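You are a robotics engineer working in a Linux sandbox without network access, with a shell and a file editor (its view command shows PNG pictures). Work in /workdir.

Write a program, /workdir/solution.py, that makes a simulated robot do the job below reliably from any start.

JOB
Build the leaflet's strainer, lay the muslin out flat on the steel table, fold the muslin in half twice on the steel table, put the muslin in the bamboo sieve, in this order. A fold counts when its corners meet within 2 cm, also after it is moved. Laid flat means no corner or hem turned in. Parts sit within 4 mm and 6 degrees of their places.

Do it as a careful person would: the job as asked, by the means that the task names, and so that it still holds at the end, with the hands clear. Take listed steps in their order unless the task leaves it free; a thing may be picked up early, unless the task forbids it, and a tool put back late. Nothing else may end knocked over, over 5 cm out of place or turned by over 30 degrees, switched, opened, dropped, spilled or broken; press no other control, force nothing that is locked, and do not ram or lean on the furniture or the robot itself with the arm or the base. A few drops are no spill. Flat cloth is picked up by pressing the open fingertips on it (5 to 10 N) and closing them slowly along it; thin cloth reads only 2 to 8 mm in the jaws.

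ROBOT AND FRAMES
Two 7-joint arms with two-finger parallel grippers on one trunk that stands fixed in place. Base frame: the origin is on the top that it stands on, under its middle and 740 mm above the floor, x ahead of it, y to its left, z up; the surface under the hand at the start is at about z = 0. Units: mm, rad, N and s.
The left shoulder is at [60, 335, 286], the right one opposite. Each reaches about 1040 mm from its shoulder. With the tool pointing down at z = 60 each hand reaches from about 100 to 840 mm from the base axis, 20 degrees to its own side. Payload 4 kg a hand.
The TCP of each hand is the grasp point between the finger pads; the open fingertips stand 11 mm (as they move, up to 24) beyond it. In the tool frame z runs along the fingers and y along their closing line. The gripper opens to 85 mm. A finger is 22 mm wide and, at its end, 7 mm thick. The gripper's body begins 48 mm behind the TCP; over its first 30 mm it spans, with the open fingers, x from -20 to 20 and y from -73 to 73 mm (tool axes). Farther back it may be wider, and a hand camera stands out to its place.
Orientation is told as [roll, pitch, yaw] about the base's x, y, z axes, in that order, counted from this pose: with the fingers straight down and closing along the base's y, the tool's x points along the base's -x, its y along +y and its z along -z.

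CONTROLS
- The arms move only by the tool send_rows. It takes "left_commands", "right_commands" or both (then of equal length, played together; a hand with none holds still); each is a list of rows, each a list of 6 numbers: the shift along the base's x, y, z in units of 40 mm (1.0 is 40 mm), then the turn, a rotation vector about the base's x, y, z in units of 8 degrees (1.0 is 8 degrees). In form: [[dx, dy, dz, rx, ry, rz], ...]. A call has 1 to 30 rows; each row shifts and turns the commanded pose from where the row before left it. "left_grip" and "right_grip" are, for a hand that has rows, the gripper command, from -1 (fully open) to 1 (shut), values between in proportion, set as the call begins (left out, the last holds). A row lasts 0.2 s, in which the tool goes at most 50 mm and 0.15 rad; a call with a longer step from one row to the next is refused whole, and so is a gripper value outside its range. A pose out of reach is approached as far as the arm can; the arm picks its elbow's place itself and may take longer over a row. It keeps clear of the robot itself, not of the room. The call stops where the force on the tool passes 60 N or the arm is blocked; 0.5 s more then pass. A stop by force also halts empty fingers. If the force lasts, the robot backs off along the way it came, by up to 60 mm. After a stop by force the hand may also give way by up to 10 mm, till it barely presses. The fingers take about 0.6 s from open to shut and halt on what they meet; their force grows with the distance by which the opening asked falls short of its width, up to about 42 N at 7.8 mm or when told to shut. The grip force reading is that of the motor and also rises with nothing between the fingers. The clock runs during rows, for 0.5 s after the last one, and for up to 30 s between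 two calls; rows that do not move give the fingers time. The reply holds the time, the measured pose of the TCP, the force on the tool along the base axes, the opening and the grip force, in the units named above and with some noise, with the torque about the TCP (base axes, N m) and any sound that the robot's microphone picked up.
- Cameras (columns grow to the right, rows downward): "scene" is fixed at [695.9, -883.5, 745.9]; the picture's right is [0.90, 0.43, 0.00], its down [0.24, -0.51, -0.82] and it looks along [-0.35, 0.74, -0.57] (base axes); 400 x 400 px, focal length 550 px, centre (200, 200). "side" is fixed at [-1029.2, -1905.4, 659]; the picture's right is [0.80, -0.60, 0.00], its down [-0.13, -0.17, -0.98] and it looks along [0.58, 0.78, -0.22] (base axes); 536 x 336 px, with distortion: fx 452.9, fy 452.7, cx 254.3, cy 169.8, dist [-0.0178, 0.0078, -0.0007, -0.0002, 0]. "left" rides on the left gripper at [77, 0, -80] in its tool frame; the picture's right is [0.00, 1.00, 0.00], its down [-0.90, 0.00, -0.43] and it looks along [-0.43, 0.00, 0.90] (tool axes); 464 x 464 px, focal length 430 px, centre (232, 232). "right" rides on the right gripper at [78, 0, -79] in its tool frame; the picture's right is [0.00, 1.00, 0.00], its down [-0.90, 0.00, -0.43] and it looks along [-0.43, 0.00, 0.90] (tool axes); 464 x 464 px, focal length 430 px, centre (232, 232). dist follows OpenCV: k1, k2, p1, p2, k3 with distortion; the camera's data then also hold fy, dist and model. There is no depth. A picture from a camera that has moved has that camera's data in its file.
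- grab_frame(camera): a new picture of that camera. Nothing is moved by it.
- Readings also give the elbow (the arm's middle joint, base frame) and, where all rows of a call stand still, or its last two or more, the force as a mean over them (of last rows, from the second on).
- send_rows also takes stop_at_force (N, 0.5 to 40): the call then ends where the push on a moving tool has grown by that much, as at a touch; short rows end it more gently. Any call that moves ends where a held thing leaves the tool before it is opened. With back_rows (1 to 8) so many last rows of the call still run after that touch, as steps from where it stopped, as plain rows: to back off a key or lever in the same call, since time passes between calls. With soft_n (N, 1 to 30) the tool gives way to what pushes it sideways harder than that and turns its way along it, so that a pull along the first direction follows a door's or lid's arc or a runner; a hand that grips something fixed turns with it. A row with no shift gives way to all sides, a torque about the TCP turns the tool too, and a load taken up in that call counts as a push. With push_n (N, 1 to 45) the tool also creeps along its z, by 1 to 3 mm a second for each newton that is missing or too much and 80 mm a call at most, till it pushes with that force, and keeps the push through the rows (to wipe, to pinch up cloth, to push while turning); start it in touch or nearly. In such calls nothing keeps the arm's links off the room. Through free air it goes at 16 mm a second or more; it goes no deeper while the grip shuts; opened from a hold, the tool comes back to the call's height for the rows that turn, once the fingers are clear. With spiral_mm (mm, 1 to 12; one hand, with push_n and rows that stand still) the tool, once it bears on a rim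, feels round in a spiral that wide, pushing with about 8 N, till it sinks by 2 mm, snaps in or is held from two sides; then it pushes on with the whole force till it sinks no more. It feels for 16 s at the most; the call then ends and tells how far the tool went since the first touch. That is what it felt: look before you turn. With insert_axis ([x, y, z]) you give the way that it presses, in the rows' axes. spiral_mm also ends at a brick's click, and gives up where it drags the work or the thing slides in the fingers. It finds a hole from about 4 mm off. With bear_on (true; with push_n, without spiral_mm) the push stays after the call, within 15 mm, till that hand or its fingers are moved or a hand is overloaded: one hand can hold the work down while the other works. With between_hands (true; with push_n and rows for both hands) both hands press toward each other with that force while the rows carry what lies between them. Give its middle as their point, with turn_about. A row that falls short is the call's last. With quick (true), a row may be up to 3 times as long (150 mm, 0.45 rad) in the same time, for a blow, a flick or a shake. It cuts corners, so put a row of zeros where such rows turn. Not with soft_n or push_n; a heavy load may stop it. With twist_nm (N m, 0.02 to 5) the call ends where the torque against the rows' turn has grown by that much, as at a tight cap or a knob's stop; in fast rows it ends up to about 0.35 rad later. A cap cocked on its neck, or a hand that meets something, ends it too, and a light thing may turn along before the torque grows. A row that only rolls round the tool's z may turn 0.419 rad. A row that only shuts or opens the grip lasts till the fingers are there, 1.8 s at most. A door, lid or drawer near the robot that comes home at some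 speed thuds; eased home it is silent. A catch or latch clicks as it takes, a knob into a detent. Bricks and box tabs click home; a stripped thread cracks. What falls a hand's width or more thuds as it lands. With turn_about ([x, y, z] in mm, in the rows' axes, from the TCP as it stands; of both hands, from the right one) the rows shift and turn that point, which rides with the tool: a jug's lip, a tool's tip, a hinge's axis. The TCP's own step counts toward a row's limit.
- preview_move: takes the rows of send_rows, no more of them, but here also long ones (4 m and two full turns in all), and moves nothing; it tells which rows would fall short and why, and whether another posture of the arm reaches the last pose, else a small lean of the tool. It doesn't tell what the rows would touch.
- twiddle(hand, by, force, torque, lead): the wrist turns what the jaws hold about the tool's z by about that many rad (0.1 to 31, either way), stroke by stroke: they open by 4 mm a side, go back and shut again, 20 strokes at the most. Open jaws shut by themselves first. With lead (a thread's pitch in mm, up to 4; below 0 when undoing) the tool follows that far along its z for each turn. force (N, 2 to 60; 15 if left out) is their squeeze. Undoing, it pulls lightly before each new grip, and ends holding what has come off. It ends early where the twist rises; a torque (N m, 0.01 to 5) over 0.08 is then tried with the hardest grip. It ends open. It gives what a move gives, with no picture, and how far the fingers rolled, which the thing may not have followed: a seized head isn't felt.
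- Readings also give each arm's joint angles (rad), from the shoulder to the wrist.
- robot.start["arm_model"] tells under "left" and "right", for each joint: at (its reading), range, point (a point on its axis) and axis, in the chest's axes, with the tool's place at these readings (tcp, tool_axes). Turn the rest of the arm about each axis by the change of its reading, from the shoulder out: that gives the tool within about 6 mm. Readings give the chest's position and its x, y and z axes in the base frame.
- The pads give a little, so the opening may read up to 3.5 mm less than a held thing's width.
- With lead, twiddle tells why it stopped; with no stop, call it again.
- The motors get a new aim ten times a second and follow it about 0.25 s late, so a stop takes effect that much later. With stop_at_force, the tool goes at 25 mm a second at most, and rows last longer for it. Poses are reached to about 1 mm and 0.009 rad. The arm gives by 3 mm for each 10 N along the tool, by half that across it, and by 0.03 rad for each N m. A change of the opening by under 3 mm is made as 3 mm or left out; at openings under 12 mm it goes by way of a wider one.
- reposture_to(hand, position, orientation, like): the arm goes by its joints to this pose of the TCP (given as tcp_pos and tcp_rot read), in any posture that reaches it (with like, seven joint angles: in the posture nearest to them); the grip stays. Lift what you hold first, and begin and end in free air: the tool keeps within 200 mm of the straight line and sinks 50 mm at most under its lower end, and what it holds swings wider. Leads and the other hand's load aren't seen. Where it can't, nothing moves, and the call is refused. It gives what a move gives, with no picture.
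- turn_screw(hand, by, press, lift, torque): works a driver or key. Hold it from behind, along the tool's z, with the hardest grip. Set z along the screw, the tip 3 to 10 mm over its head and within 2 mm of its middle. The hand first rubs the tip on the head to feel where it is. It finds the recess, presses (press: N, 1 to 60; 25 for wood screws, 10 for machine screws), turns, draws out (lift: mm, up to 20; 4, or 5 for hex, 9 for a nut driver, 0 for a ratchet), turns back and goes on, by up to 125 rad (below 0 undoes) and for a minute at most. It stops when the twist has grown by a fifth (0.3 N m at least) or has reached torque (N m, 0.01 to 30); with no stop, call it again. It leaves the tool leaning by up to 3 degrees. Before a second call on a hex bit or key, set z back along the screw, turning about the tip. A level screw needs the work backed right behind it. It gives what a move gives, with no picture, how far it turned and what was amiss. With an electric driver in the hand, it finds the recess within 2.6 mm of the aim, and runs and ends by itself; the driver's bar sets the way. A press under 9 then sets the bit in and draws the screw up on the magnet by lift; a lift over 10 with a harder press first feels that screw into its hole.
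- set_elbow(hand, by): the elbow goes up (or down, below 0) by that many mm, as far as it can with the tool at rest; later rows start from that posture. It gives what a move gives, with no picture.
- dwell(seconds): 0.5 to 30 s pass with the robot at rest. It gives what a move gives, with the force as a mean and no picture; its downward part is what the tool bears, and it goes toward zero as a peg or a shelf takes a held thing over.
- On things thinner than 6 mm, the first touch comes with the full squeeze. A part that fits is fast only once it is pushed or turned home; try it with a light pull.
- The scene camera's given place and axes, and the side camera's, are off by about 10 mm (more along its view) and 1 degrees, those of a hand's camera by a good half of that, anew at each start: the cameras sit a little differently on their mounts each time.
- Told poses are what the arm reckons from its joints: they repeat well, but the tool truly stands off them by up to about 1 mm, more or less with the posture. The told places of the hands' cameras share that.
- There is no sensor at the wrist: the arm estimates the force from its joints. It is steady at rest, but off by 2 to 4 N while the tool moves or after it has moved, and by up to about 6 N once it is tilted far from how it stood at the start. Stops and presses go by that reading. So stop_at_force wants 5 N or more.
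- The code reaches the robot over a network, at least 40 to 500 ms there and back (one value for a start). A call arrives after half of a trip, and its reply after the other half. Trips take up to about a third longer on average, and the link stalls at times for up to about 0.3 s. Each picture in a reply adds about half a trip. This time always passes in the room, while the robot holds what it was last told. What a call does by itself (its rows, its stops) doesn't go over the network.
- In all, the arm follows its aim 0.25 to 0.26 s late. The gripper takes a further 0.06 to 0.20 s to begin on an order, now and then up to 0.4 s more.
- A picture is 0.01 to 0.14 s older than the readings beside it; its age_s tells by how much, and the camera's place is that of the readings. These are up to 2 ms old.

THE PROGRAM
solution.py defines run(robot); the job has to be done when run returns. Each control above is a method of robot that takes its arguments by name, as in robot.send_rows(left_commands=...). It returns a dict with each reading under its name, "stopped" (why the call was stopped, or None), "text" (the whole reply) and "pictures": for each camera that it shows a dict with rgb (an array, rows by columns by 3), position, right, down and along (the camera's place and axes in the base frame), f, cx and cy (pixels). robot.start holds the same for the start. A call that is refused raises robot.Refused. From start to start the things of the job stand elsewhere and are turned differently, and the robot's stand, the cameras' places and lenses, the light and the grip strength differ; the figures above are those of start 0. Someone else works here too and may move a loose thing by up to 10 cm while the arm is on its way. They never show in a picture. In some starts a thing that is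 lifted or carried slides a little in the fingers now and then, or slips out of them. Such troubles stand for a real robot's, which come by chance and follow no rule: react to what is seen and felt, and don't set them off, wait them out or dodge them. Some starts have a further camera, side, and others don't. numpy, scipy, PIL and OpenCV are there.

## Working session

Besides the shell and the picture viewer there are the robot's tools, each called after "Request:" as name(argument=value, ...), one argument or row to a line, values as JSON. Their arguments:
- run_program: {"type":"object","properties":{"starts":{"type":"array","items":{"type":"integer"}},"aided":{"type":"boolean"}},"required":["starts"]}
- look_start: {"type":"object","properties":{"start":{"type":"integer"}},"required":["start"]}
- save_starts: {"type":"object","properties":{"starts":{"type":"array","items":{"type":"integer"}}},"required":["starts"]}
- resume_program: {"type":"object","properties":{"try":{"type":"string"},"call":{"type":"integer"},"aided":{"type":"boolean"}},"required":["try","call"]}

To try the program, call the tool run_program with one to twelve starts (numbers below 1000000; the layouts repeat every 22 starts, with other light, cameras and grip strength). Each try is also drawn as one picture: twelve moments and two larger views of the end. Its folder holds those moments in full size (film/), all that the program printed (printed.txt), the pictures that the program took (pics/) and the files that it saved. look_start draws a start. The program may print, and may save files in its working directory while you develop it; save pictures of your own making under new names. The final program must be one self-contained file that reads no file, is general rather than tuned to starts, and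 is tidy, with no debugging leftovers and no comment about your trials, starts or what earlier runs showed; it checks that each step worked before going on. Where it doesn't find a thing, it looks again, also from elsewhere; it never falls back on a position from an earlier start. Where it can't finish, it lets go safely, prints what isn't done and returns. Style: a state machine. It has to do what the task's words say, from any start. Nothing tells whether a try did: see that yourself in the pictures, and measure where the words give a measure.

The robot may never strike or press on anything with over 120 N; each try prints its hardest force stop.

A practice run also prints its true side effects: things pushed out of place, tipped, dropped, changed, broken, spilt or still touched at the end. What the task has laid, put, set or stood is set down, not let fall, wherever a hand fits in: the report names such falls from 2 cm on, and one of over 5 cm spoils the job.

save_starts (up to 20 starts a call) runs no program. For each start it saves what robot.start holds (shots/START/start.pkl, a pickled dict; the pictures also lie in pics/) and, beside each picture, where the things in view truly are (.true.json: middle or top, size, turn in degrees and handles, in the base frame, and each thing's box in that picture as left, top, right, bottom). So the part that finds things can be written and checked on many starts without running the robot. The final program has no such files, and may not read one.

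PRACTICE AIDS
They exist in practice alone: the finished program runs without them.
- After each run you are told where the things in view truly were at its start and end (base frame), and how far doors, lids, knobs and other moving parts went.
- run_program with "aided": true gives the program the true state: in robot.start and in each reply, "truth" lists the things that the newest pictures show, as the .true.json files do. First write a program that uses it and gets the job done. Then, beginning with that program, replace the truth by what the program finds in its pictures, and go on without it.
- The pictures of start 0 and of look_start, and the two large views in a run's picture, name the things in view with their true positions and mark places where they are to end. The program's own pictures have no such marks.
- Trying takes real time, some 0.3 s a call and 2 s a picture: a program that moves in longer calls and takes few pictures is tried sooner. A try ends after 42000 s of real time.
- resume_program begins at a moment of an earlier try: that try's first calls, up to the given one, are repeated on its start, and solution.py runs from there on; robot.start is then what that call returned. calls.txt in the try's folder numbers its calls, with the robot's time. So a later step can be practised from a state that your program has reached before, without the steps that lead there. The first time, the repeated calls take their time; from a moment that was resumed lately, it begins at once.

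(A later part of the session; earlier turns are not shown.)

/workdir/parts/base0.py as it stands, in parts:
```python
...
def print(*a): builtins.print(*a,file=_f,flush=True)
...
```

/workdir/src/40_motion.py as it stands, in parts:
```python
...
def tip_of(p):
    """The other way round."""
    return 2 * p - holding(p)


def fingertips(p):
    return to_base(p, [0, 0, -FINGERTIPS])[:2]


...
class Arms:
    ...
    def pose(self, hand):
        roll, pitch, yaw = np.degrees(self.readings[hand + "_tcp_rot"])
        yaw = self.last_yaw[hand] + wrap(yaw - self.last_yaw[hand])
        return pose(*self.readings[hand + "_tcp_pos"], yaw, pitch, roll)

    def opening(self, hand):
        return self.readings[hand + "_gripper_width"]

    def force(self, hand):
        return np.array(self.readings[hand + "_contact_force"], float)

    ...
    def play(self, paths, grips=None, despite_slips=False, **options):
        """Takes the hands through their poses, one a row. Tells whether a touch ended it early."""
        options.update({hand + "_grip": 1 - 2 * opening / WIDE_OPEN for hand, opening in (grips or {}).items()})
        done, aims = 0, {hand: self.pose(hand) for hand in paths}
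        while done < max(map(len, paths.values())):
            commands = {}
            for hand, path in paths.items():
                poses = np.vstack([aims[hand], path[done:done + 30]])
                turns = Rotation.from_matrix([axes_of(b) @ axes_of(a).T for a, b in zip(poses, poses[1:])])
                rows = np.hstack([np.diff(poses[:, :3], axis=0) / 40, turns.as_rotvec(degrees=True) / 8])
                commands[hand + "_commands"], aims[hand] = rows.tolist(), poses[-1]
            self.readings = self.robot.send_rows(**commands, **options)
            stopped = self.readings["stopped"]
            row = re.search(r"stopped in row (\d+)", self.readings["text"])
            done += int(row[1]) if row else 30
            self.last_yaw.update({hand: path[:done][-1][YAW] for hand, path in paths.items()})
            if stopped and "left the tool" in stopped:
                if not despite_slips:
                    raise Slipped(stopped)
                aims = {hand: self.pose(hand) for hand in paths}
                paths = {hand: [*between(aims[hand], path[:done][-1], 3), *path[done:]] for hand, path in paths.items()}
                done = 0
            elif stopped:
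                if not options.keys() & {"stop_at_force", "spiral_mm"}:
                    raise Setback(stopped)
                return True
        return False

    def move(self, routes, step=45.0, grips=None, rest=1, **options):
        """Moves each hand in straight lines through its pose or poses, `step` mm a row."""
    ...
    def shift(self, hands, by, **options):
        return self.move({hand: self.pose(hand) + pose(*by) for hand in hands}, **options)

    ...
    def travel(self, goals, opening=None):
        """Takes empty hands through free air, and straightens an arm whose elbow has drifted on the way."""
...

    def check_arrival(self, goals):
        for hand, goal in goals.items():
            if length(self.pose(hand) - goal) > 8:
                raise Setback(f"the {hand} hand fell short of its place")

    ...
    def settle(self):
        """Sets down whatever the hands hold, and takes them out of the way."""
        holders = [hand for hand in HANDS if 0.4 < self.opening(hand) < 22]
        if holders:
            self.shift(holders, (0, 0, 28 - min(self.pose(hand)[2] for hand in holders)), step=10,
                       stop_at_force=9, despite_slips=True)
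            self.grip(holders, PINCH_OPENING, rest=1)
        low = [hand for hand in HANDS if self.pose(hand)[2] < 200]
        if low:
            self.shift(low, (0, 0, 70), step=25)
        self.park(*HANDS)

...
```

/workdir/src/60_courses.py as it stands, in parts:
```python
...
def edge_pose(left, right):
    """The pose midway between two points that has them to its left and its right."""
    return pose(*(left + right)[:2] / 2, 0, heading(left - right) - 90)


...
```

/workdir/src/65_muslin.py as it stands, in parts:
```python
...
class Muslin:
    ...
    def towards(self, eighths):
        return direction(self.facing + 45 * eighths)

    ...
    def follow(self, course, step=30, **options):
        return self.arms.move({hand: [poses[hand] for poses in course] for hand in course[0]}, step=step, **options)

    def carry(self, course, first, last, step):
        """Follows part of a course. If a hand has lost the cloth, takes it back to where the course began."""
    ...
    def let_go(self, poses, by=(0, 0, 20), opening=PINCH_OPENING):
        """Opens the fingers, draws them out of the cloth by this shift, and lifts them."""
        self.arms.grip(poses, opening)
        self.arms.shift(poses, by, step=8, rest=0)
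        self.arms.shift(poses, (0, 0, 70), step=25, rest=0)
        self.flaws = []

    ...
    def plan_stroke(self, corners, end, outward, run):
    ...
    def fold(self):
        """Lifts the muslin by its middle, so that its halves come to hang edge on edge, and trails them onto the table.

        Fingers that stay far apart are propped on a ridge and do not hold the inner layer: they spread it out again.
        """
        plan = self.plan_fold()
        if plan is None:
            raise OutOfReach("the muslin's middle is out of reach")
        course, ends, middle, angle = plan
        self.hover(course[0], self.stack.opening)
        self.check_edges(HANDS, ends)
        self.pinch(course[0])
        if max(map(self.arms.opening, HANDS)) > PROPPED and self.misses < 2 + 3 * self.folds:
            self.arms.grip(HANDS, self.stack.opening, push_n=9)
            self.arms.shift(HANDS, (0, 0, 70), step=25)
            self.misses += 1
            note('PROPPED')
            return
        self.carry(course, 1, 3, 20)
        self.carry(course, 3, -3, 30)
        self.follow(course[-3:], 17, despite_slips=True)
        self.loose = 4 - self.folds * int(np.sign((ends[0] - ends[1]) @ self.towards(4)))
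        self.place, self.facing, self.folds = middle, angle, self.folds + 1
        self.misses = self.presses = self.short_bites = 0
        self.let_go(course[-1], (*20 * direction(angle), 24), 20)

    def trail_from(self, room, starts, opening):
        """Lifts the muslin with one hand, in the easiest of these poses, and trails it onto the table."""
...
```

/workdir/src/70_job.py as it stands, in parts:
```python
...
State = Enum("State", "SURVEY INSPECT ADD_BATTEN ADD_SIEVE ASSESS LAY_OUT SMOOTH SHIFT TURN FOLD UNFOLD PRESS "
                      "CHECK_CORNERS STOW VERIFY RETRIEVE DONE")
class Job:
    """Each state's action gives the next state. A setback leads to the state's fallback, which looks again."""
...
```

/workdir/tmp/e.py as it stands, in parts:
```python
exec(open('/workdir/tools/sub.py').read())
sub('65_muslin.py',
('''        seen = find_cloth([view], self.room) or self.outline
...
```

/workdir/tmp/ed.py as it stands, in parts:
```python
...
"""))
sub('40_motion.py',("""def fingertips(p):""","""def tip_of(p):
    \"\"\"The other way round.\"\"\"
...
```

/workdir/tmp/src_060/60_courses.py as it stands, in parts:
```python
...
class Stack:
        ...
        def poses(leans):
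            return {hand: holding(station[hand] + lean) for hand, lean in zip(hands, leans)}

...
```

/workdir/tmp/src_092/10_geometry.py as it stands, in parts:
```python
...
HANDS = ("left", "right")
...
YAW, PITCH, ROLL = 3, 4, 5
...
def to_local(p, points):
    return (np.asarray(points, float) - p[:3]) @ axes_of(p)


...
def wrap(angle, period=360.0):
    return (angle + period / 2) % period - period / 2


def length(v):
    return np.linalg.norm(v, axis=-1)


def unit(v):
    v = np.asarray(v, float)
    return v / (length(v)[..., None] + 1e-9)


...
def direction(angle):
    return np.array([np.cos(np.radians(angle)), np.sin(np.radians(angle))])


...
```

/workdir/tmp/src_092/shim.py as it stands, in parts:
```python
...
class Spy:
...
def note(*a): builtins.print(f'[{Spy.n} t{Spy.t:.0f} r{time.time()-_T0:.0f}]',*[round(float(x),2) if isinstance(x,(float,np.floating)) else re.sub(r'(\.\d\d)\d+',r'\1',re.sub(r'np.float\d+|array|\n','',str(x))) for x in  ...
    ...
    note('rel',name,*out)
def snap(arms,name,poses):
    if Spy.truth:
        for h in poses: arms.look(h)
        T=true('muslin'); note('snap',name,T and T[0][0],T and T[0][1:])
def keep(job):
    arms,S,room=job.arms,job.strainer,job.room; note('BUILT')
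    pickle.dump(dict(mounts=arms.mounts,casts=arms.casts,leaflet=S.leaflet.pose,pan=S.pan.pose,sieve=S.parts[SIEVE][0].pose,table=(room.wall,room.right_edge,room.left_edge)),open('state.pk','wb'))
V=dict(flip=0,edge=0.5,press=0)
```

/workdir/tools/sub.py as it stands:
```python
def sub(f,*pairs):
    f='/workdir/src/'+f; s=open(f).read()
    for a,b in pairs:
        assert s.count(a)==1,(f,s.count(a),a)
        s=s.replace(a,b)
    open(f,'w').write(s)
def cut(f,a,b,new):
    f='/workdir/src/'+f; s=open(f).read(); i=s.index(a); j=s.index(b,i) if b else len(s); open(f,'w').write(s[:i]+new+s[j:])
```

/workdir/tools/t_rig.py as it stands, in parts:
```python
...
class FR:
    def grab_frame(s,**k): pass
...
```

```bash
cd /workdir; python3 - <<'E'
exec(open('/workdir/tools/sub.py').read())
sub('40_motion.py',
("""                if not options.keys() & {"stop_at_force", "spiral_mm"}:""","""                if "near the other arm" in stopped or not options.keys() & {"stop_at_force", "spiral_mm"}:"""),
("""        if holders:
            self.shift(holders, (0, 0, 28""","""        if holders:
            inward = min(0, self.room.left_edge - 180 - max(self.pose(hand)[1] for hand in holders))
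            self.shift(holders, (0, inward, 0), step=25, despite_slips=True)
            self.shift(holders, (0, 0, 28"""),
('''"""Sets down whatever the hands hold, and takes them out of the way."""''','''"""Sets down whatever the hands hold, well within the table's edge, and takes them out of the way."""'''),
)
sub('65_muslin.py',
("""        return self.arms.move({hand: [poses[hand] for poses in course] for hand in course[0]}, step=step, **options)
""","""        touched = self.arms.move({hand: [poses[hand] for poses in course] for hand in course[0]}, step=step, **options)
        if not touched:
            self.arms.check_arrival(course[-1], 18)
        return touched
"""),
("""        self.carry(course, 1, 3, 20)
        self.carry(course, 3, -3, 30)
        self.follow(course[-3:], 17, despite_slips=True)
""","""        snap(self.arms, 'p', course[0])
        self.carry(course, 1, 3, 20)
        snap(self.arms, 'u', course[2])
        self.carry(course, 3, -3, 30)
        snap(self.arms, 'h', course[-4])
        self.follow(course[-3:], 17, despite_slips=True)
        snap(self.arms, 'l', course[-1])
"""),
("""        self.let_go(course[-1], (*20 * direction(angle), 24), 20)
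""","""        self.let_go(course[-1], (*20 * direction(angle), 24), 20)
        snap(self.arms, 'r', course[-1])
"""))
sub('40_motion.py',("""    def check_arrival(self, goals):
        for hand, goal in goals.items():
            if length(self.pose(hand) - goal) > 8:""","""    def check_arrival(self, goals, within=8):
        for hand, goal in goals.items():
            if length(self.pose(hand) - goal) > within:"""))
cut('shim.py','def snap(','def keep(','''def snap(arms,name,poses):
    if Spy.truth and V.get('snap'):
        for cam in ['scene']+list(poses):
            arms.robot.grab_frame(camera=cam); T=[t for t in Spy.truth if t['name']=='muslin']
            if T: break
        if T and len(poses)==2:
            F=edge_pose(fingertips(poses['left']),fingertips(poses['right'])); F[2]=tip_of(poses['left'])[2]*(name in 'uh')
            if abs(wrap(F[YAW]-270))>90: F[YAW]+=180
            note('snap',name,np.round(to_local(F,T[0]['own_corners'])).astype(int).tolist(),[arms.opening(h) for h in HANDS])
''')
E
cat > tmp/r_x.py <<'E'
def run(robot):
  try:
    k=int(np.sum(robot.start['pictures']['scene']['rgb'][::50,::50]))
    var=dict(snap=1); V.update(var); note('VAR',var)
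    job=Job(Spy(robot)); a,f,n=job.states[State.ASSESS]
    def assess():
        s=a(); M=job.muslin
        if M.folds==2:
            A=M.arms; X=M.outline.extremes; c=M.loose_corner; b=max(X,key=(M.towards(0)+M.towards(M.loose)-M.towards(4)*.7).dot); way=unit(c-b); inw=unit(M.place-(b+c)/2)
            hold=b+22*way+25*inw; start=c-62*way+25*inw
            global holds_for
            old=holds_for; holds_for=lambda *a:[hold,hold+25*inw]
            note('STATE TANG')
            plan=M.plan_stroke(X,c+5*way+25*inw,way,67); holds_for=old
            if plan:
                stroker,holder,(first,last)=plan
                A.travel({h:p+pose(z=60) for h,p in first.items()},0)
                A.move({h:p+pose(z=4.5) for h,p in first.items()},step=20)
                A.shift([holder],(0,0,0),rest=3,push_n=12,bear_on=True)
                A.move({stroker:[first[stroker]+pose(z=1.5),last[stroker]+pose(z=1.5)]},step=5)
                note('stroke',A.force(stroker),A.pose(stroker)-last[stroker])
                A.shift(HANDS,(0,0,60),step=20,grips=dict.fromkeys(HANDS,14))
                a()
            return State.DONE
        if M.folds==1 and s is State.UNFOLD or time.time()-_T0>(1500 if M.folds==0 else 2200): return State.DONE
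        return s
    job.states[State.ASSESS]=(assess,f,70); job.run()
  except Exception as e: note(traceback.format_exc()); print('EXC',e)
E
tools/mk.sh tmp/r_x.py
```

```text
(no output)
```

Request:
run_program(
  starts=[200,201,202,203,204,205,206,207,209,210,211,212],
  aided=true,
)

```text
start 200: the program ran to its end; ended at 636 s after 256 calls; force stops 0; side effects: none; picture: runs/096_start200/film.png
truly, at the start (base frame, mm): sieve batten middle [411.0, 174.0, 13.0], turned -99.0 degrees; sieve batten middle [571.0, 226.0, 13.0], turned -63.0 degrees; bamboo sieve middle [206.0, 151.0, 21.0], turned -90.0 degrees; muslin middle [327.0, -89.0, 14.0], its own corners [[438.0, -74.0, 1.0], [353.0, -16.0, 1.0], [257.0, -122.0, 2.0], [345.0, -202.0, 2.0]], 23% lying open; steel table top [320.0, -54.0, 0.0], turned 90.0 degrees; bamboo sieve top [206.0, 151.0, 4.0], turned 90.0 degrees; strainer leaflet middle [595.0, -177.0, 133.0], turned -95.0 degrees; light switch rocker middle [734.0, 150.0, 453.0], turned to 7.0 degrees (shut -7.0, open 7.0); blue syrup pan middle [340.0, -370.0, 38.0], turned 0.0 degrees
truly, at the end (base frame, mm): sieve batten middle [341.0, -426.0, 79.0], turned 180.0 degrees; sieve batten middle [341.0, -316.0, 79.0], turned 0.0 degrees; bamboo sieve middle [341.0, -372.0, 104.0], turned -90.0 degrees; muslin middle [401.0, 261.0, 4.0], its own corners [[474.0, 340.0, 4.0], [480.0, 334.0, 7.0], [478.0, 336.0, 3.0], [467.0, 336.0, 2.0]], 26% lying open; steel table top [320.0, -54.0, 0.0], turned 90.0 degrees; bamboo sieve top [341.0, -372.0, 87.0], turned -180.0 degrees; blue syrup pan middle [340.0, -371.0, 38.0], turned 0.0 degrees; strainer leaflet middle [595.0, -177.0, 133.0], turned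 -95.0 degrees; light switch rocker middle [734.0, 150.0, 453.0], turned to 7.0 degrees (shut -7.0, open 7.0)
truly, parts that move: light switch rocker turns from -7 (shut) to 7 (open) degrees: 7 at the start, 7 to 7 on the way, 7 at the end
ADD_BATTEN: the batten is not between the fingers
Done.

start 201: the program ran to its end; ended at 486 s after 216 calls; force stops 0; side effects: none; picture: runs/096_start201/film.png
truly, at the start (base frame, mm): sieve batten middle [441.0, 201.0, 13.0], turned -97.0 degrees; sieve batten middle [594.0, 263.0, 13.0], turned -97.0 degrees; bamboo sieve middle [253.0, 229.0, 21.0], turned 81.0 degrees; muslin middle [241.0, -55.0, 17.0], its own corners [[346.0, -100.0, 1.0], [317.0, -1.0, 1.0], [139.0, -34.0, 1.0], [206.0, -158.0, 1.0]], 23% lying open; steel table top [320.0, -54.0, 0.0], turned 90.0 degrees; bamboo sieve top [253.0, 229.0, 4.0], turned -99.0 degrees; strainer leaflet middle [590.0, -122.0, 133.0], turned -89.0 degrees; light switch rocker middle [734.0, 150.0, 453.0], turned to 7.0 degrees (shut -7.0, open 7.0); blue syrup pan middle [340.0, -370.0, 38.0], turned 0.0 degrees
truly, at the end (base frame, mm): sieve batten middle [342.0, -426.0, 79.0], turned -180.0 degrees; sieve batten middle [341.0, -315.0, 79.0], turned -180.0 degrees; bamboo sieve middle [340.0, -369.0, 104.0], turned 91.0 degrees; muslin middle [377.0, 260.0, 3.0], its own corners [[453.0, 337.0, 5.0], [450.0, 333.0, 6.0], [452.0, 334.0, 4.0], [451.0, 335.0, 4.0]], 25% lying open; steel table top [320.0, -54.0, 0.0], turned 90.0 degrees; bamboo sieve top [340.0, -369.0, 87.0], turned -179.0 degrees; blue syrup pan middle [340.0, -370.0, 38.0], turned 0.0 degrees; strainer leaflet middle [590.0, -122.0, 133.0], turned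 -89.0 degrees; light switch rocker middle [734.0, 150.0, 453.0], turned to 7.0 degrees (shut -7.0, open 7.0)
truly, parts that move: light switch rocker turns from -7 (shut) to 7 (open) degrees: 7 at the start, 7 to 7 on the way, 7 at the end
Done.

start 202: the program ran to its end; ended at 475 s after 221 calls; force stops 0; side effects: none; picture: runs/096_start202/film.png
truly, at the start (base frame, mm): sieve batten middle [460.0, 294.0, 13.0], turned -87.0 degrees; sieve batten middle [596.0, 264.0, 13.0], turned -66.0 degrees; bamboo sieve middle [284.0, 243.0, 21.0], turned 165.0 degrees; muslin middle [324.0, -47.0, 14.0], its own corners [[443.0, -45.0, 1.0], [369.0, 4.0, 1.0], [231.0, -73.0, 1.0], [270.0, -164.0, 1.0]], 26% lying open; steel table top [320.0, -4.0, 0.0], turned 90.0 degrees; bamboo sieve top [284.0, 243.0, 4.0], turned -15.0 degrees; strainer leaflet middle [591.0, -132.0, 133.0], turned -88.0 degrees; light switch rocker middle [734.0, 200.0, 453.0], turned to 7.0 degrees (shut -7.0, open 7.0); blue syrup pan middle [340.0, -320.0, 38.0], turned 0.0 degrees
truly, at the end (base frame, mm): sieve batten middle [339.0, -375.0, 79.0], turned 0.0 degrees; sieve batten middle [341.0, -265.0, 79.0], turned 0.0 degrees; bamboo sieve middle [340.0, -319.0, 104.0], turned 180.0 degrees; muslin middle [400.0, 319.0, 3.0], its own corners [[472.0, 396.0, 2.0], [474.0, 395.0, 2.0], [473.0, 396.0, 9.0], [467.0, 393.0, 7.0]], 25% lying open; steel table top [320.0, -4.0, 0.0], turned 90.0 degrees; bamboo sieve top [340.0, -319.0, 87.0], turned 180.0 degrees; blue syrup pan middle [340.0, -320.0, 38.0], turned 0.0 degrees; light switch rocker middle [734.0, 200.0, 453.0], turned to 7.0 degrees (shut -7.0, open 7.0); strainer leaflet middle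 [591.0, -132.0, 133.0], turned -88.0 degrees
truly, parts that move: light switch rocker turns from -7 (shut) to 7 (open) degrees: 7 at the start, 7 to 7 on the way, 7 at the end
Done.

start 203: the program ran to its end; ended at 536 s after 196 calls; force stops 0; side effects: none; picture: runs/096_start203/film.png
truly, at the start (base frame, mm): sieve batten middle [433.0, 271.0, 13.0], turned -93.0 degrees; sieve batten middle [573.0, 263.0, 13.0], turned -107.0 degrees; bamboo sieve middle [277.0, 225.0, 21.0], turned 8.0 degrees; muslin middle [345.0, -60.0, 15.0], its own corners [[461.0, -95.0, 3.0], [402.0, -29.0, 1.0], [254.0, -65.0, 1.0], [276.0, -157.0, 1.0]], 25% lying open; steel table top [320.0, -4.0, 0.0], turned 90.0 degrees; bamboo sieve top [277.0, 225.0, 4.0], turned -172.0 degrees; strainer leaflet middle [576.0, -129.0, 133.0], turned -91.0 degrees; blue syrup pan middle [340.0, -320.0, 38.0], turned 0.0 degrees
truly, at the end (base frame, mm): sieve batten middle [340.0, -375.0, 79.0], turned 0.0 degrees; sieve batten middle [340.0, -265.0, 79.0], turned -180.0 degrees; bamboo sieve middle [340.0, -320.0, 104.0], turned 0.0 degrees; muslin middle [311.0, 249.0, 2.0], its own corners [[471.0, 402.0, 1.0], [163.0, 400.0, 17.0], [156.0, 97.0, 10.0], [455.0, 98.0, 15.0]], 94% lying open; steel table top [320.0, -4.0, 0.0], turned 90.0 degrees; bamboo sieve top [340.0, -320.0, 87.0], turned -180.0 degrees; blue syrup pan middle [340.0, -320.0, 38.0], turned 0.0 degrees; strainer leaflet middle [576.0, -129.0, 133.0], turned -91.0 degrees
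Done.

start 204: the program ran to its end; ended at 506 s after 233 calls; force stops 0; side effects: none; picture: runs/096_start204/film.png
truly, at the start (base frame, mm): sieve batten middle [459.0, 272.0, 13.0], turned -90.0 degrees; sieve batten middle [621.0, 278.0, 13.0], turned -93.0 degrees; bamboo sieve middle [248.0, 204.0, 21.0], turned 9.0 degrees; muslin middle [382.0, -44.0, 13.0], its own corners [[496.0, -64.0, 1.0], [445.0, 15.0, 2.0], [317.0, -115.0, 1.0], [361.0, -146.0, 1.0]], 23% lying open; steel table top [320.0, -4.0, 0.0], turned 90.0 degrees; bamboo sieve top [248.0, 204.0, 4.0], turned -171.0 degrees; light switch rocker middle [735.0, 200.0, 453.0], turned to 7.0 degrees (shut -7.0, open 7.0); strainer leaflet middle [612.0, -137.0, 133.0], turned -88.0 degrees; blue syrup pan middle [340.0, -320.0, 38.0], turned 0.0 degrees
truly, at the end (base frame, mm): sieve batten middle [340.0, -375.0, 79.0], turned 0.0 degrees; sieve batten middle [340.0, -265.0, 79.0], turned 180.0 degrees; bamboo sieve middle [341.0, -319.0, 104.0], turned 0.0 degrees; muslin middle [397.0, 326.0, 2.0], its own corners [[559.0, 395.0, 5.0], [245.0, 410.0, 4.0], [233.0, 388.0, 1.0], [550.0, 402.0, 1.0]], 51% lying open; steel table top [320.0, -4.0, 0.0], turned 90.0 degrees; bamboo sieve top [341.0, -319.0, 87.0], turned -180.0 degrees; blue syrup pan middle [340.0, -320.0, 38.0], turned 0.0 degrees; light switch rocker middle [735.0, 200.0, 453.0], turned to 7.0 degrees (shut -7.0, open 7.0); strainer leaflet middle [612.0, -137.0, 133.0], turned -88.0 degrees
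truly, parts that move: light switch rocker turns from -7 (shut) to 7 (open) degrees: 7 at the start, 7 to 7 on the way, 7 at the end
Done.

start 205: the program ran to its end; ended at 580 s after 261 calls; force stops 0; side effects: none; picture: runs/096_start205/film.png
truly, at the start (base frame, mm): sieve batten middle [474.0, 302.0, 13.0], turned -90.0 degrees; sieve batten middle [592.0, 279.0, 13.0], turned 89.0 degrees; bamboo sieve middle [295.0, 264.0, 21.0], turned 170.0 degrees; muslin middle [302.0, -28.0, 11.0], its own corners [[416.0, -55.0, 1.0], [367.0, 20.0, 2.0], [212.0, -26.0, 1.0], [192.0, -158.0, 1.0]], 30% lying open; steel table top [320.0, -4.0, 0.0], turned 90.0 degrees; bamboo sieve top [295.0, 264.0, 4.0], turned -10.0 degrees; strainer leaflet middle [593.0, -94.0, 133.0], turned -91.0 degrees; blue syrup pan middle [340.0, -320.0, 38.0], turned 0.0 degrees; light switch rocker middle [735.0, 200.0, 453.0], turned to 7.0 degrees (shut -7.0, open 7.0)
truly, at the end (base frame, mm): sieve batten middle [341.0, -375.0, 79.0], turned 0.0 degrees; sieve batten middle [340.0, -265.0, 79.0], turned 0.0 degrees; bamboo sieve middle [339.0, -321.0, 104.0], turned -179.0 degrees; muslin middle [404.0, 316.0, 3.0], its own corners [[479.0, 389.0, 12.0], [477.0, 390.0, 5.0], [483.0, 390.0, 3.0], [484.0, 383.0, 2.0]], 25% lying open; steel table top [320.0, -4.0, 0.0], turned 90.0 degrees; bamboo sieve top [339.0, -321.0, 87.0], turned -179.0 degrees; blue syrup pan middle [340.0, -320.0, 38.0], turned 0.0 degrees; light switch rocker middle [735.0, 200.0, 453.0], turned to 7.0 degrees (shut -7.0, open 7.0)
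truly, parts that move: light switch rocker turns from -7 (shut) to 7 (open) degrees: 7 at the start, 7 to 7 on the way, 7 at the end
LAY_OUT: the muslin is not between the fingers
Done.

start 206: the program ran to its end; ended at 610 s after 263 calls; force stops 0; side effects: none; picture: runs/096_start206/film.png
truly, at the start (base frame, mm): sieve batten middle [455.0, 307.0, 13.0], turned -90.0 degrees; sieve batten middle [605.0, 271.0, 13.0], turned -72.0 degrees; bamboo sieve middle [269.0, 246.0, 21.0], turned 28.0 degrees; muslin middle [327.0, -68.0, 15.0], its own corners [[445.0, -83.0, 1.0], [393.0, -8.0, 1.0], [276.0, -82.0, 4.0], [253.0, -160.0, 1.0]], 24% lying open; bamboo sieve top [269.0, 246.0, 4.0], turned -152.0 degrees; strainer leaflet middle [608.0, -121.0, 133.0], turned -95.0 degrees; light switch rocker middle [735.0, 200.0, 453.0], turned to 7.0 degrees (shut -7.0, open 7.0); blue syrup pan middle [340.0, -320.0, 38.0], turned 0.0 degrees
truly, at the end (base frame, mm): sieve batten middle [341.0, -374.0, 79.0], turned 0.0 degrees; sieve batten middle [340.0, -265.0, 79.0], turned 0.0 degrees; bamboo sieve middle [341.0, -319.0, 104.0], turned 0.0 degrees; muslin middle [396.0, 317.0, 3.0], its own corners [[466.0, 400.0, 2.0], [475.0, 387.0, 10.0], [469.0, 392.0, 5.0], [472.0, 386.0, 1.0]], 26% lying open; steel table top [320.0, -4.0, 0.0], turned 90.0 degrees; bamboo sieve top [341.0, -319.0, 87.0], turned 180.0 degrees; blue syrup pan middle [340.0, -320.0, 38.0], turned 0.0 degrees; light switch rocker middle [735.0, 200.0, 453.0], turned to 7.0 degrees (shut -7.0, open 7.0); strainer leaflet middle [608.0, -121.0, 133.0], turned -95.0 degrees
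truly, parts that move: light switch rocker turns from -7 (shut) to 7 (open) degrees: 7 at the start, 7 to 7 on the way, 7 at the end
Done.

start 207: the program ran to its end; ended at 456 s after 211 calls; force stops 0; side effects: none; picture: runs/096_start207/film.png
truly, at the start (base frame, mm): sieve batten middle [466.0, 250.0, 13.0], turned -90.0 degrees; sieve batten middle [602.0, 236.0, 13.0], turned 137.0 degrees; bamboo sieve middle [284.0, 208.0, 21.0], turned 72.0 degrees; muslin middle [299.0, -77.0, 16.0], its own corners [[401.0, -110.0, 1.0], [358.0, -21.0, 2.0], [204.0, -40.0, 4.0], [217.0, -161.0, 1.0]], 21% lying open; steel table top [320.0, -55.0, 0.0], turned 90.0 degrees; bamboo sieve top [284.0, 208.0, 4.0], turned -108.0 degrees; strainer leaflet middle [620.0, -114.0, 133.0], turned -93.0 degrees; light switch rocker middle [735.0, 150.0, 453.0], turned to 7.0 degrees (shut -7.0, open 7.0); blue syrup pan middle [340.0, -370.0, 38.0], turned 0.0 degrees
truly, at the end (base frame, mm): sieve batten middle [340.0, -425.0, 79.0], turned 0.0 degrees; sieve batten middle [340.0, -315.0, 79.0], turned -180.0 degrees; bamboo sieve middle [340.0, -370.0, 104.0], turned 90.0 degrees; muslin middle [406.0, 264.0, 3.0], its own corners [[477.0, 342.0, 1.0], [473.0, 345.0, 8.0], [477.0, 338.0, 10.0], [477.0, 337.0, 1.0]], 25% lying open; steel table top [320.0, -55.0, 0.0], turned 90.0 degrees; bamboo sieve top [340.0, -370.0, 87.0], turned -180.0 degrees; blue syrup pan middle [340.0, -370.0, 38.0], turned 0.0 degrees
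truly, parts that move: light switch rocker turns from -7 (shut) to 7 (open) degrees: 7 at the start, 7 to 7 on the way, 7 at the end
Done.

start 209: the program ran to its end; ended at 582 s after 229 calls; force stops 0; side effects: none; picture: runs/096_start209/film.png
truly, at the start (base frame, mm): sieve batten middle [460.0, 290.0, 13.0], turned -88.0 degrees; sieve batten middle [575.0, 210.0, 13.0], turned -91.0 degrees; bamboo sieve middle [311.0, 260.0, 21.0], turned 3.0 degrees; muslin middle [349.0, 15.0, 15.0], its own corners [[467.0, -4.0, 4.0], [419.0, 71.0, 1.0], [286.0, -18.0, 1.0], [314.0, -83.0, 3.0]], 24% lying open; steel table top [320.0, -4.0, 0.0], turned 90.0 degrees; bamboo sieve top [311.0, 260.0, 4.0], turned -177.0 degrees; strainer leaflet middle [605.0, -160.0, 133.0], turned -92.0 degrees; light switch rocker middle [735.0, 200.0, 453.0], turned to 7.0 degrees (shut -7.0, open 7.0); blue syrup pan middle [340.0, -320.0, 38.0], turned 0.0 degrees
truly, at the end (base frame, mm): sieve batten middle [341.0, -264.0, 79.0], turned 0.0 degrees; sieve batten middle [341.0, -375.0, 79.0], turned 0.0 degrees; bamboo sieve middle [342.0, -318.0, 104.0], turned 0.0 degrees; muslin middle [398.0, 312.0, 3.0], its own corners [[475.0, 386.0, 1.0], [472.0, 387.0, 6.0], [472.0, 389.0, 7.0], [473.0, 383.0, 1.0]], 26% lying open; steel table top [320.0, -4.0, 0.0], turned 90.0 degrees; bamboo sieve top [342.0, -318.0, 87.0], turned -180.0 degrees; blue syrup pan middle [340.0, -320.0, 38.0], turned 0.0 degrees; strainer leaflet middle [605.0, -160.0, 133.0], turned -92.0 degrees; light switch rocker middle [735.0, 200.0, 453.0], turned to 7.0 degrees (shut -7.0, open 7.0)
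truly, parts that move: light switch rocker turns from -7 (shut) to 7 (open) degrees: 7 at the start, 7 to 7 on the way, 7 at the end
Done.

start 210: the program ran to its end; ended at 522 s after 205 calls; force stops 0; side effects: none; picture: runs/096_start210/film.png
truly, at the start (base frame, mm): sieve batten middle [495.0, 222.0, 13.0], turned -89.0 degrees; sieve batten middle [628.0, 295.0, 13.0], turned -80.0 degrees; bamboo sieve middle [269.0, 219.0, 21.0], turned -100.0 degrees; muslin middle [258.0, -27.0, 16.0], its own corners [[380.0, 12.0, 2.0], [315.0, 80.0, 2.0], [193.0, -60.0, 1.0], [263.0, -137.0, 1.0]], 27% lying open; steel table top [320.0, -4.0, 0.0], turned 90.0 degrees; bamboo sieve top [269.0, 219.0, 4.0], turned 80.0 degrees; light switch rocker middle [734.0, 200.0, 453.0], turned to 7.0 degrees (shut -7.0, open 7.0); strainer leaflet middle [602.0, -176.0, 133.0], turned -91.0 degrees; blue syrup pan middle [340.0, -320.0, 38.0], turned 0.0 degrees
truly, at the end (base frame, mm): sieve batten middle [341.0, -375.0, 79.0], turned 0.0 degrees; sieve batten middle [341.0, -265.0, 79.0], turned 0.0 degrees; bamboo sieve middle [342.0, -319.0, 104.0], turned -90.0 degrees; muslin middle [308.0, 276.0, 2.0], its own corners [[445.0, 437.0, 2.0], [462.0, 134.0, 1.0], [160.0, 118.0, 1.0], [173.0, 423.0, 2.0]], 90% lying open; steel table top [320.0, -4.0, 0.0], turned 90.0 degrees; bamboo sieve top [342.0, -319.0, 87.0], turned -180.0 degrees; blue syrup pan middle [340.0, -320.0, 38.0], turned 0.0 degrees; strainer leaflet middle [602.0, -176.0, 133.0], turned -91.0 degrees; light switch rocker middle [734.0, 200.0, 453.0], turned to 7.0 degrees (shut -7.0, open 7.0)
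truly, parts that move: light switch rocker turns from -7 (shut) to 7 (open) degrees: 7 at the start, 7 to 7 on the way, 7 at the end
Done.

start 211: the program ran to its end; ended at 497 s after 218 calls; force stops 0; side effects: none; picture: runs/096_start211/film.png
truly, at the start (base frame, mm): sieve batten middle [452.0, 262.0, 13.0], turned -89.0 degrees; sieve batten middle [556.0, 225.0, 13.0], turned -65.0 degrees; bamboo sieve middle [273.0, 264.0, 21.0], turned 12.0 degrees; muslin middle [288.0, 19.0, 16.0], its own corners [[396.0, 32.0, 4.0], [325.0, 86.0, 1.0], [246.0, -22.0, 12.0], [278.0, -93.0, 1.0]], 23% lying open; bamboo sieve top [273.0, 264.0, 4.0], turned -168.0 degrees; strainer leaflet middle [607.0, -159.0, 133.0], turned -96.0 degrees; blue syrup pan middle [340.0, -320.0, 38.0], turned 0.0 degrees
truly, at the end (base frame, mm): sieve batten middle [340.0, -375.0, 79.0], turned 0.0 degrees; sieve batten middle [340.0, -264.0, 79.0], turned 0.0 degrees; bamboo sieve middle [341.0, -319.0, 104.0], turned 0.0 degrees; muslin middle [406.0, 316.0, 3.0], its own corners [[480.0, 392.0, 1.0], [479.0, 391.0, 10.0], [484.0, 386.0, 10.0], [477.0, 391.0, 1.0]], 25% lying open; steel table top [320.0, -4.0, 0.0], turned 90.0 degrees; bamboo sieve top [341.0, -319.0, 87.0], turned 180.0 degrees; blue syrup pan middle [340.0, -320.0, 38.0], turned 0.0 degrees; strainer leaflet middle [607.0, -159.0, 133.0], turned -96.0 degrees; light switch rocker middle [735.0, 200.0, 453.0], turned to 7.0 degrees (shut -7.0, open 7.0)
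truly, parts that move: light switch rocker turns from -7 (shut) to 7 (open) degrees: 7 at the start, 7 to 7 on the way, 7 at the end
Done.

start 212: the program ran to its end; ended at 545 s after 225 calls; force stops 0; side effects: none; picture: runs/096_start212/film.png
truly, at the start (base frame, mm): sieve batten middle [436.0, 286.0, 13.0], turned -112.0 degrees; sieve batten middle [594.0, 298.0, 13.0], turned 58.0 degrees; bamboo sieve middle [229.0, 214.0, 21.0], turned -89.0 degrees; muslin middle [296.0, -33.0, 15.0], its own corners [[411.0, -34.0, 1.0], [353.0, 38.0, 2.0], [229.0, -60.0, 5.0], [232.0, -128.0, 1.0]], 23% lying open; steel table top [320.0, -4.0, 0.0], turned 90.0 degrees; bamboo sieve top [229.0, 214.0, 4.0], turned 91.0 degrees; strainer leaflet middle [590.0, -178.0, 133.0], turned -91.0 degrees; blue syrup pan middle [340.0, -320.0, 38.0], turned 0.0 degrees; light switch rocker middle [735.0, 200.0, 453.0], turned to 7.0 degrees (shut -7.0, open 7.0)
truly, at the end (base frame, mm): sieve batten middle [342.0, -375.0, 79.0], turned 180.0 degrees; sieve batten middle [342.0, -266.0, 79.0], turned 0.0 degrees; bamboo sieve middle [341.0, -319.0, 104.0], turned -90.0 degrees; muslin middle [403.0, 311.0, 3.0], its own corners [[479.0, 385.0, 11.0], [475.0, 387.0, 8.0], [476.0, 387.0, 9.0], [475.0, 385.0, 1.0]], 26% lying open; steel table top [320.0, -4.0, 0.0], turned 90.0 degrees; bamboo sieve top [341.0, -319.0, 87.0], turned -180.0 degrees; blue syrup pan middle [341.0, -320.0, 38.0], turned 0.0 degrees; strainer leaflet middle [590.0, -178.0, 133.0], turned -91.0 degrees; light switch rocker middle [735.0, 200.0, 453.0], turned to 7.0 degrees (shut -7.0, open 7.0)
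truly, parts that move: light switch rocker turns from -7 (shut) to 7 (open) degrees: 7 at the start, 7 to 7 on the way, 7 at the end
Done.
```

```bash
cd /workdir; python3 tools/fs.py 096 | cut -c1-400; cat > tools/sn.py <<'E'
# stage snapshots of folds: corner offsets from their mean
import sys,glob,re,json,numpy as np
f=lambda a:str(np.round(a).astype(int).tolist()).replace(' ','')
for d in sorted(glob.glob(f'/workdir/runs/{sys.argv[1]}*')):
    for l in open(d+'/log.txt'):
        b=l.split('] ',1)[-1]
        if b.startswith('FOLD'): k=int(b[5]); s=f'{d[-3:]}#{k+1}'; order=None
        if b.startswith('snap') and k+1==int(sys.argv[2]):
            C=np.array(json.loads(re.search(r'\[\[[-\d, \[\]]*?\]\]',b)[0]),float); n=b[5]
            if n=='p':
                if k: a=np.argsort(-C[:,0]); order=list(a[:2][np.argsort(-C[a[:2],2])])+list(a[2:][np.argsort(C[a[2:],2])])
                else: order=[np.argmax(C[:,:2]@w) for w in ((1,1),(-1,1),(1,-1),(-1,-1))]
            if order is None: continue
            C=C[order]; 
            if n=='p': s+=' p'+f(np.abs(C[:,0]))
            elif n in 'uh': s+=f' {n}'+f(np.hypot(C[:,0],C[:,2]))+(('x'+f(C[:,0])+'y'+f(np.abs(C[:,1]))) if n=='h' else '')
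            else: s+=f' {n}'+f(-C[:,0])+'y'+f(np.abs(C[:,1]))
            if n=='r': print(s+'z'+f(C[:,2]))
E
python3 tools/sn.py 096 2; python3 tools/sn.py 096 1
```

```text
== 96_start200 snap1 !ot between the fingers r384 .21 LAY@143T .8 LAY@159Hq .96
   F@173#1 g8.7,1.7 P .95<295/296,311/311>
   F@184#1 g2.5,2.0 .48<9/10,11/11> x[-2,-3,2,-6] tu .49<9/10,11/12>
   F@215#2 g7.6,3.6 P .48<9/10,8/8> x[-3,2,-7,0]
   F@226#2 g3.1,3.1 .25<17/18> x8,10 TANG@246. .25<13/14> x5,9 r1980
== 96_start201 snap1 r318 .22 LAY@121T .52 LAY@139H .96
   F@155#1 g1.6,1.6 .48<11/11,4/4> x[-6,-1,2,2] tu .49<11/11,4/4>
   F@185#2 g4.0,3.6 .24<12/12> x2,4 TANG@207. .24<5/5> x3,5 r1623
== 96_start202 snap1 r284 .25 LAY@116T .67 LAY@131H .97 sm.. .97
   F@159#1 g2.0,2.4 .49<4/4,6/7> x[1,4,-2,-4] tu .49<4/4,7/8>
   F@189#2 g3.6,3.6 .24<10/12> x5,9 TANG@211. .24<7/9> x4,6 r1664
== 96_start203 snap1 r336 .23 LAY@116T .69 LAY@131Hq .96 sm.. .96 sm. .96 LAY@166Hf .95 sm.. .95 r1517
== 96_start204 snap1 r287 .22 LAY@119T .62 LAY@135Hq .95 sm.... .96 sm. .93 LAY@183Hf .96 sm.. .96
   F@212#1 g1.6,1.9 .5<11/12,25/25> x[-4,4,8,12] r1669
== 96_start205 snap1 r321 .27 LAY@125T !ot between the fingers .29 LAY@140Tq .33 LAY@158T .62 LAY@172H .94
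   F@188#1 g2.0,6.0 P .95<307/307,296/296>
   F@199#1 g2.0,2.0 .48<4/7,7/8> x[1,0,4,-3] tu .49<4/6,6/7>
   F@230#2 g2.9,4.0 .25<7/13> x6,10 TANG@252. .25<10/13> x5,7 r1999
== 96_start206 snap1 r295 .23 LAY@119T .57 LAY@135H .94 sm.... .95 sm.. .94
   F@191#1 g1.5,8.4 P .94<306/306,288/288>
   F@202#1 g2.0,5.6 .49<4/6,8/11> x[0,2,3,-4] tu .48<4/6,7/11>
   F@232#2 g2.8,3.6 .25<15/15> x13,16 TANG@254. .25<16/18> x13,18 r2011
== 96_start207 snap1 r294 .19 LAY@120T .74 LAY@135H .97
   F@150#1 g2.1,1.6 .5<6/6,6/7> x[6,3,8,4] tu .5<6/6,6/7>
   F@180#2 g3.9,3.6 .24<9/12> x8,9 TANG@202. .24<9/11> x7,8 r1627
== 96_start209 snap1 r316 .22 LAY@117T .75 LAY@133H .96 sm... .97
   F@167#1 g2.0,2.0 .49<5/6,4/4> x[2,0,4,-4] tu .49<6/6,3/3>
   F@198#2 g4.4,3.5 .24<4/8> x5,7 TANG@220. .24<6/9> x5,7 r1900
== 96_start210 snap1 r321 .26 LAY@119T .84 LAY@134H .85 LAY@148H .93 sm... .93 sm... .89 r1643
== 96_start211 snap1 r313 .21 LAY@116T .68 LAY@131H .96
   F@146#1 g2.0,8.4 P .96<299/299,301/301>
   F@157#1 g2.0,2.0 .49<4/5,9/9> x[-3,1,7,1] tu .49<4/5,9/9>
   F@187#2 g2.9,4.0 .24<16/19> x7,9 TANG@209. .24<9/12> x5,7 r1697
== 96_start212 snap1 r320 .22 LAY@117T .7 LAY@133H .97 sm.. .97
   F@164#1 g2.1,1.6 .5<11/12,5/6> x[2,4,8,0] tu .49<12/14,4/4>
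   F@194#2 g3.2,3.2 .24<6/12> x5,6 TANG@216. .24<4/11> x6,8 r1786
200#2 p[137,132,130,115] u[138,138,137,126] h[129,129,127,114]x[17,15,11,-8]y[79,69,74,88] l[125,126,129,118]y[86,75,83,90] r[126,127,130,119]y[86,75,82,90]z[4,2,6,9]
201#2 p[137,134,129,118] u[137,136,138,124] h[131,128,127,113]x[-4,-8,-11,-19]y[71,80,82,78] l[127,126,128,116]y[84,84,86,83] r[127,126,128,116]y[84,84,86,83]z[4,5,6,6]
202#2 p[130,132,131,126] u[134,136,137,133] h[125,129,126,120]x[11,20,-8,-9]y[80,76,77,71] l[132,133,132,126]y[82,81,81,75] r[132,133,132,126]y[83,81,82,75]z[2,1,9,9]
205#2 p[124,132,129,130] u[129,135,136,134] h[125,129,126,123]x[15,-1,-1,-6]y[81,83,76,81] l[126,131,129,128]y[88,87,82,86] r[126,131,129,128]y[88,87,82,85]z[2,6,6,14]
206#2 p[131,139,135,130] u[130,145,138,135] h[129,142,128,126]x[16,5,-5,-11]y[75,71,67,70] l[127,141,133,131]y[80,73,76,80] r[128,141,133,131]y[80,73,75,79]z[1,2,7,12]
207#2 p[136,134,126,128] u[138,125,138,131] h[131,124,130,120]x[2,-2,-21,-21]y[81,75,76,88] l[128,124,131,126]y[86,86,81,87] r[130,126,133,128]y[85,85,80,87]z[1,1,9,12]
209#2 p[136,131,128,130] u[137,129,136,138] h[132,126,130,128]x[-12,-14,-20,-22]y[77,67,74,75] l[129,127,130,131]y[81,80,79,80] r[130,127,130,131]y[81,80,79,80]z[1,1,7,8]
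211#2 p[134,134,124,117] u[132,137,138,124] h[130,130,124,109]x[2,-2,-19,-30]y[78,82,76,96] l[130,129,129,118]y[86,89,83,95] r[130,129,130,119]y[85,88,82,94]z[1,1,14,14]
212#2 p[130,138,127,130] u[130,135,134,136] h[127,129,123,122]x[-1,-21,-12,-19]y[72,76,66,78] l[126,127,128,132]y[82,87,81,84] r[126,126,128,132]y[82,86,81,84]z[1,11,9,11]
200#1 p[127,144,127,141] u[138,143,129,143] h[125,124,122,132]x[0,-3,25,-11]y[153,165,139,148] l[130,138,131,138]y[156,163,156,151] r[130,138,131,139]y[156,163,156,151]z[1,3,1,5]
201#1 p[139,127,140,142] u[141,138,147,147] h[136,125,138,131]x[1,-1,15,2]y[146,154,161,151] l[133,130,144,143]y[155,158,159,148] r[136,133,145,144]y[155,157,158,147]z[1,2,1,2]
202#1 p[144,143,129,137] u[147,141,135,134] h[140,130,124,122]x[5,-4,3,0]y[146,152,163,157] l[141,137,134,128]y[148,150,161,157] r[141,137,134,129]y[148,150,160,156]z[14,14,9,11]
204#1 p[141,138,134,137] u[146,145,140,164] h[139,134,128,145]x[14,-4,21,6]y[145,156,153,154] l[147,140,133,156]y[150,159,167,155] r[147,140,134,156]y[150,159,167,155]z[1,5,1,4]
205#1 p[132,139,128,141] u[138,147,133,142] h[136,137,125,125]x[22,-7,12,14]y[133,148,152,157] l[137,139,129,131]y[154,147,156,160] r[138,140,129,132]y[153,146,156,159]z[7,11,5,10]
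206#1 p[140,140,134,137] u[147,144,136,134] h[140,135,126,117]x[19,-6,22,28]y[151,148,154,160] l[142,141,133,128]y[152,149,157,164] r[141,141,135,130]y[152,148,158,164]z[1,5,12,4]
207#1 p[136,130,137,147] u[134,132,143,153] h[127,121,129,134]x[30,29,9,10]y[162,151,150,151] l[135,130,140,146]y[161,159,151,153] r[136,131,140,146]y[161,158,152,153]z[5,4,10,13]
209#1 p[142,141,136,142] u[148,140,146,150] h[140,127,139,135]x[-3,-5,13,-29]y[157,147,151,158] l[142,140,134,137]y[154,149,158,161] r[142,140,136,139]y[154,149,158,161]z[6,4,2,2]
211#1 p[134,137,131,137] u[143,148,139,148] h[133,134,128,132]x[10,-1,-7,-16]y[160,161,148,152] l[143,141,131,139]y[158,161,150,154] r[143,141,132,140]y[158,161,150,154]z[1,5,11,14]
212#1 p[138,129,134,145] u[143,142,142,147] h[133,129,130,131]x[24,-7,-1,-1]y[156,153,151,158] l[140,130,137,141]y[162,155,153,155] r[140,131,137,141]y[162,155,152,155]z[1,6,12,15]
```

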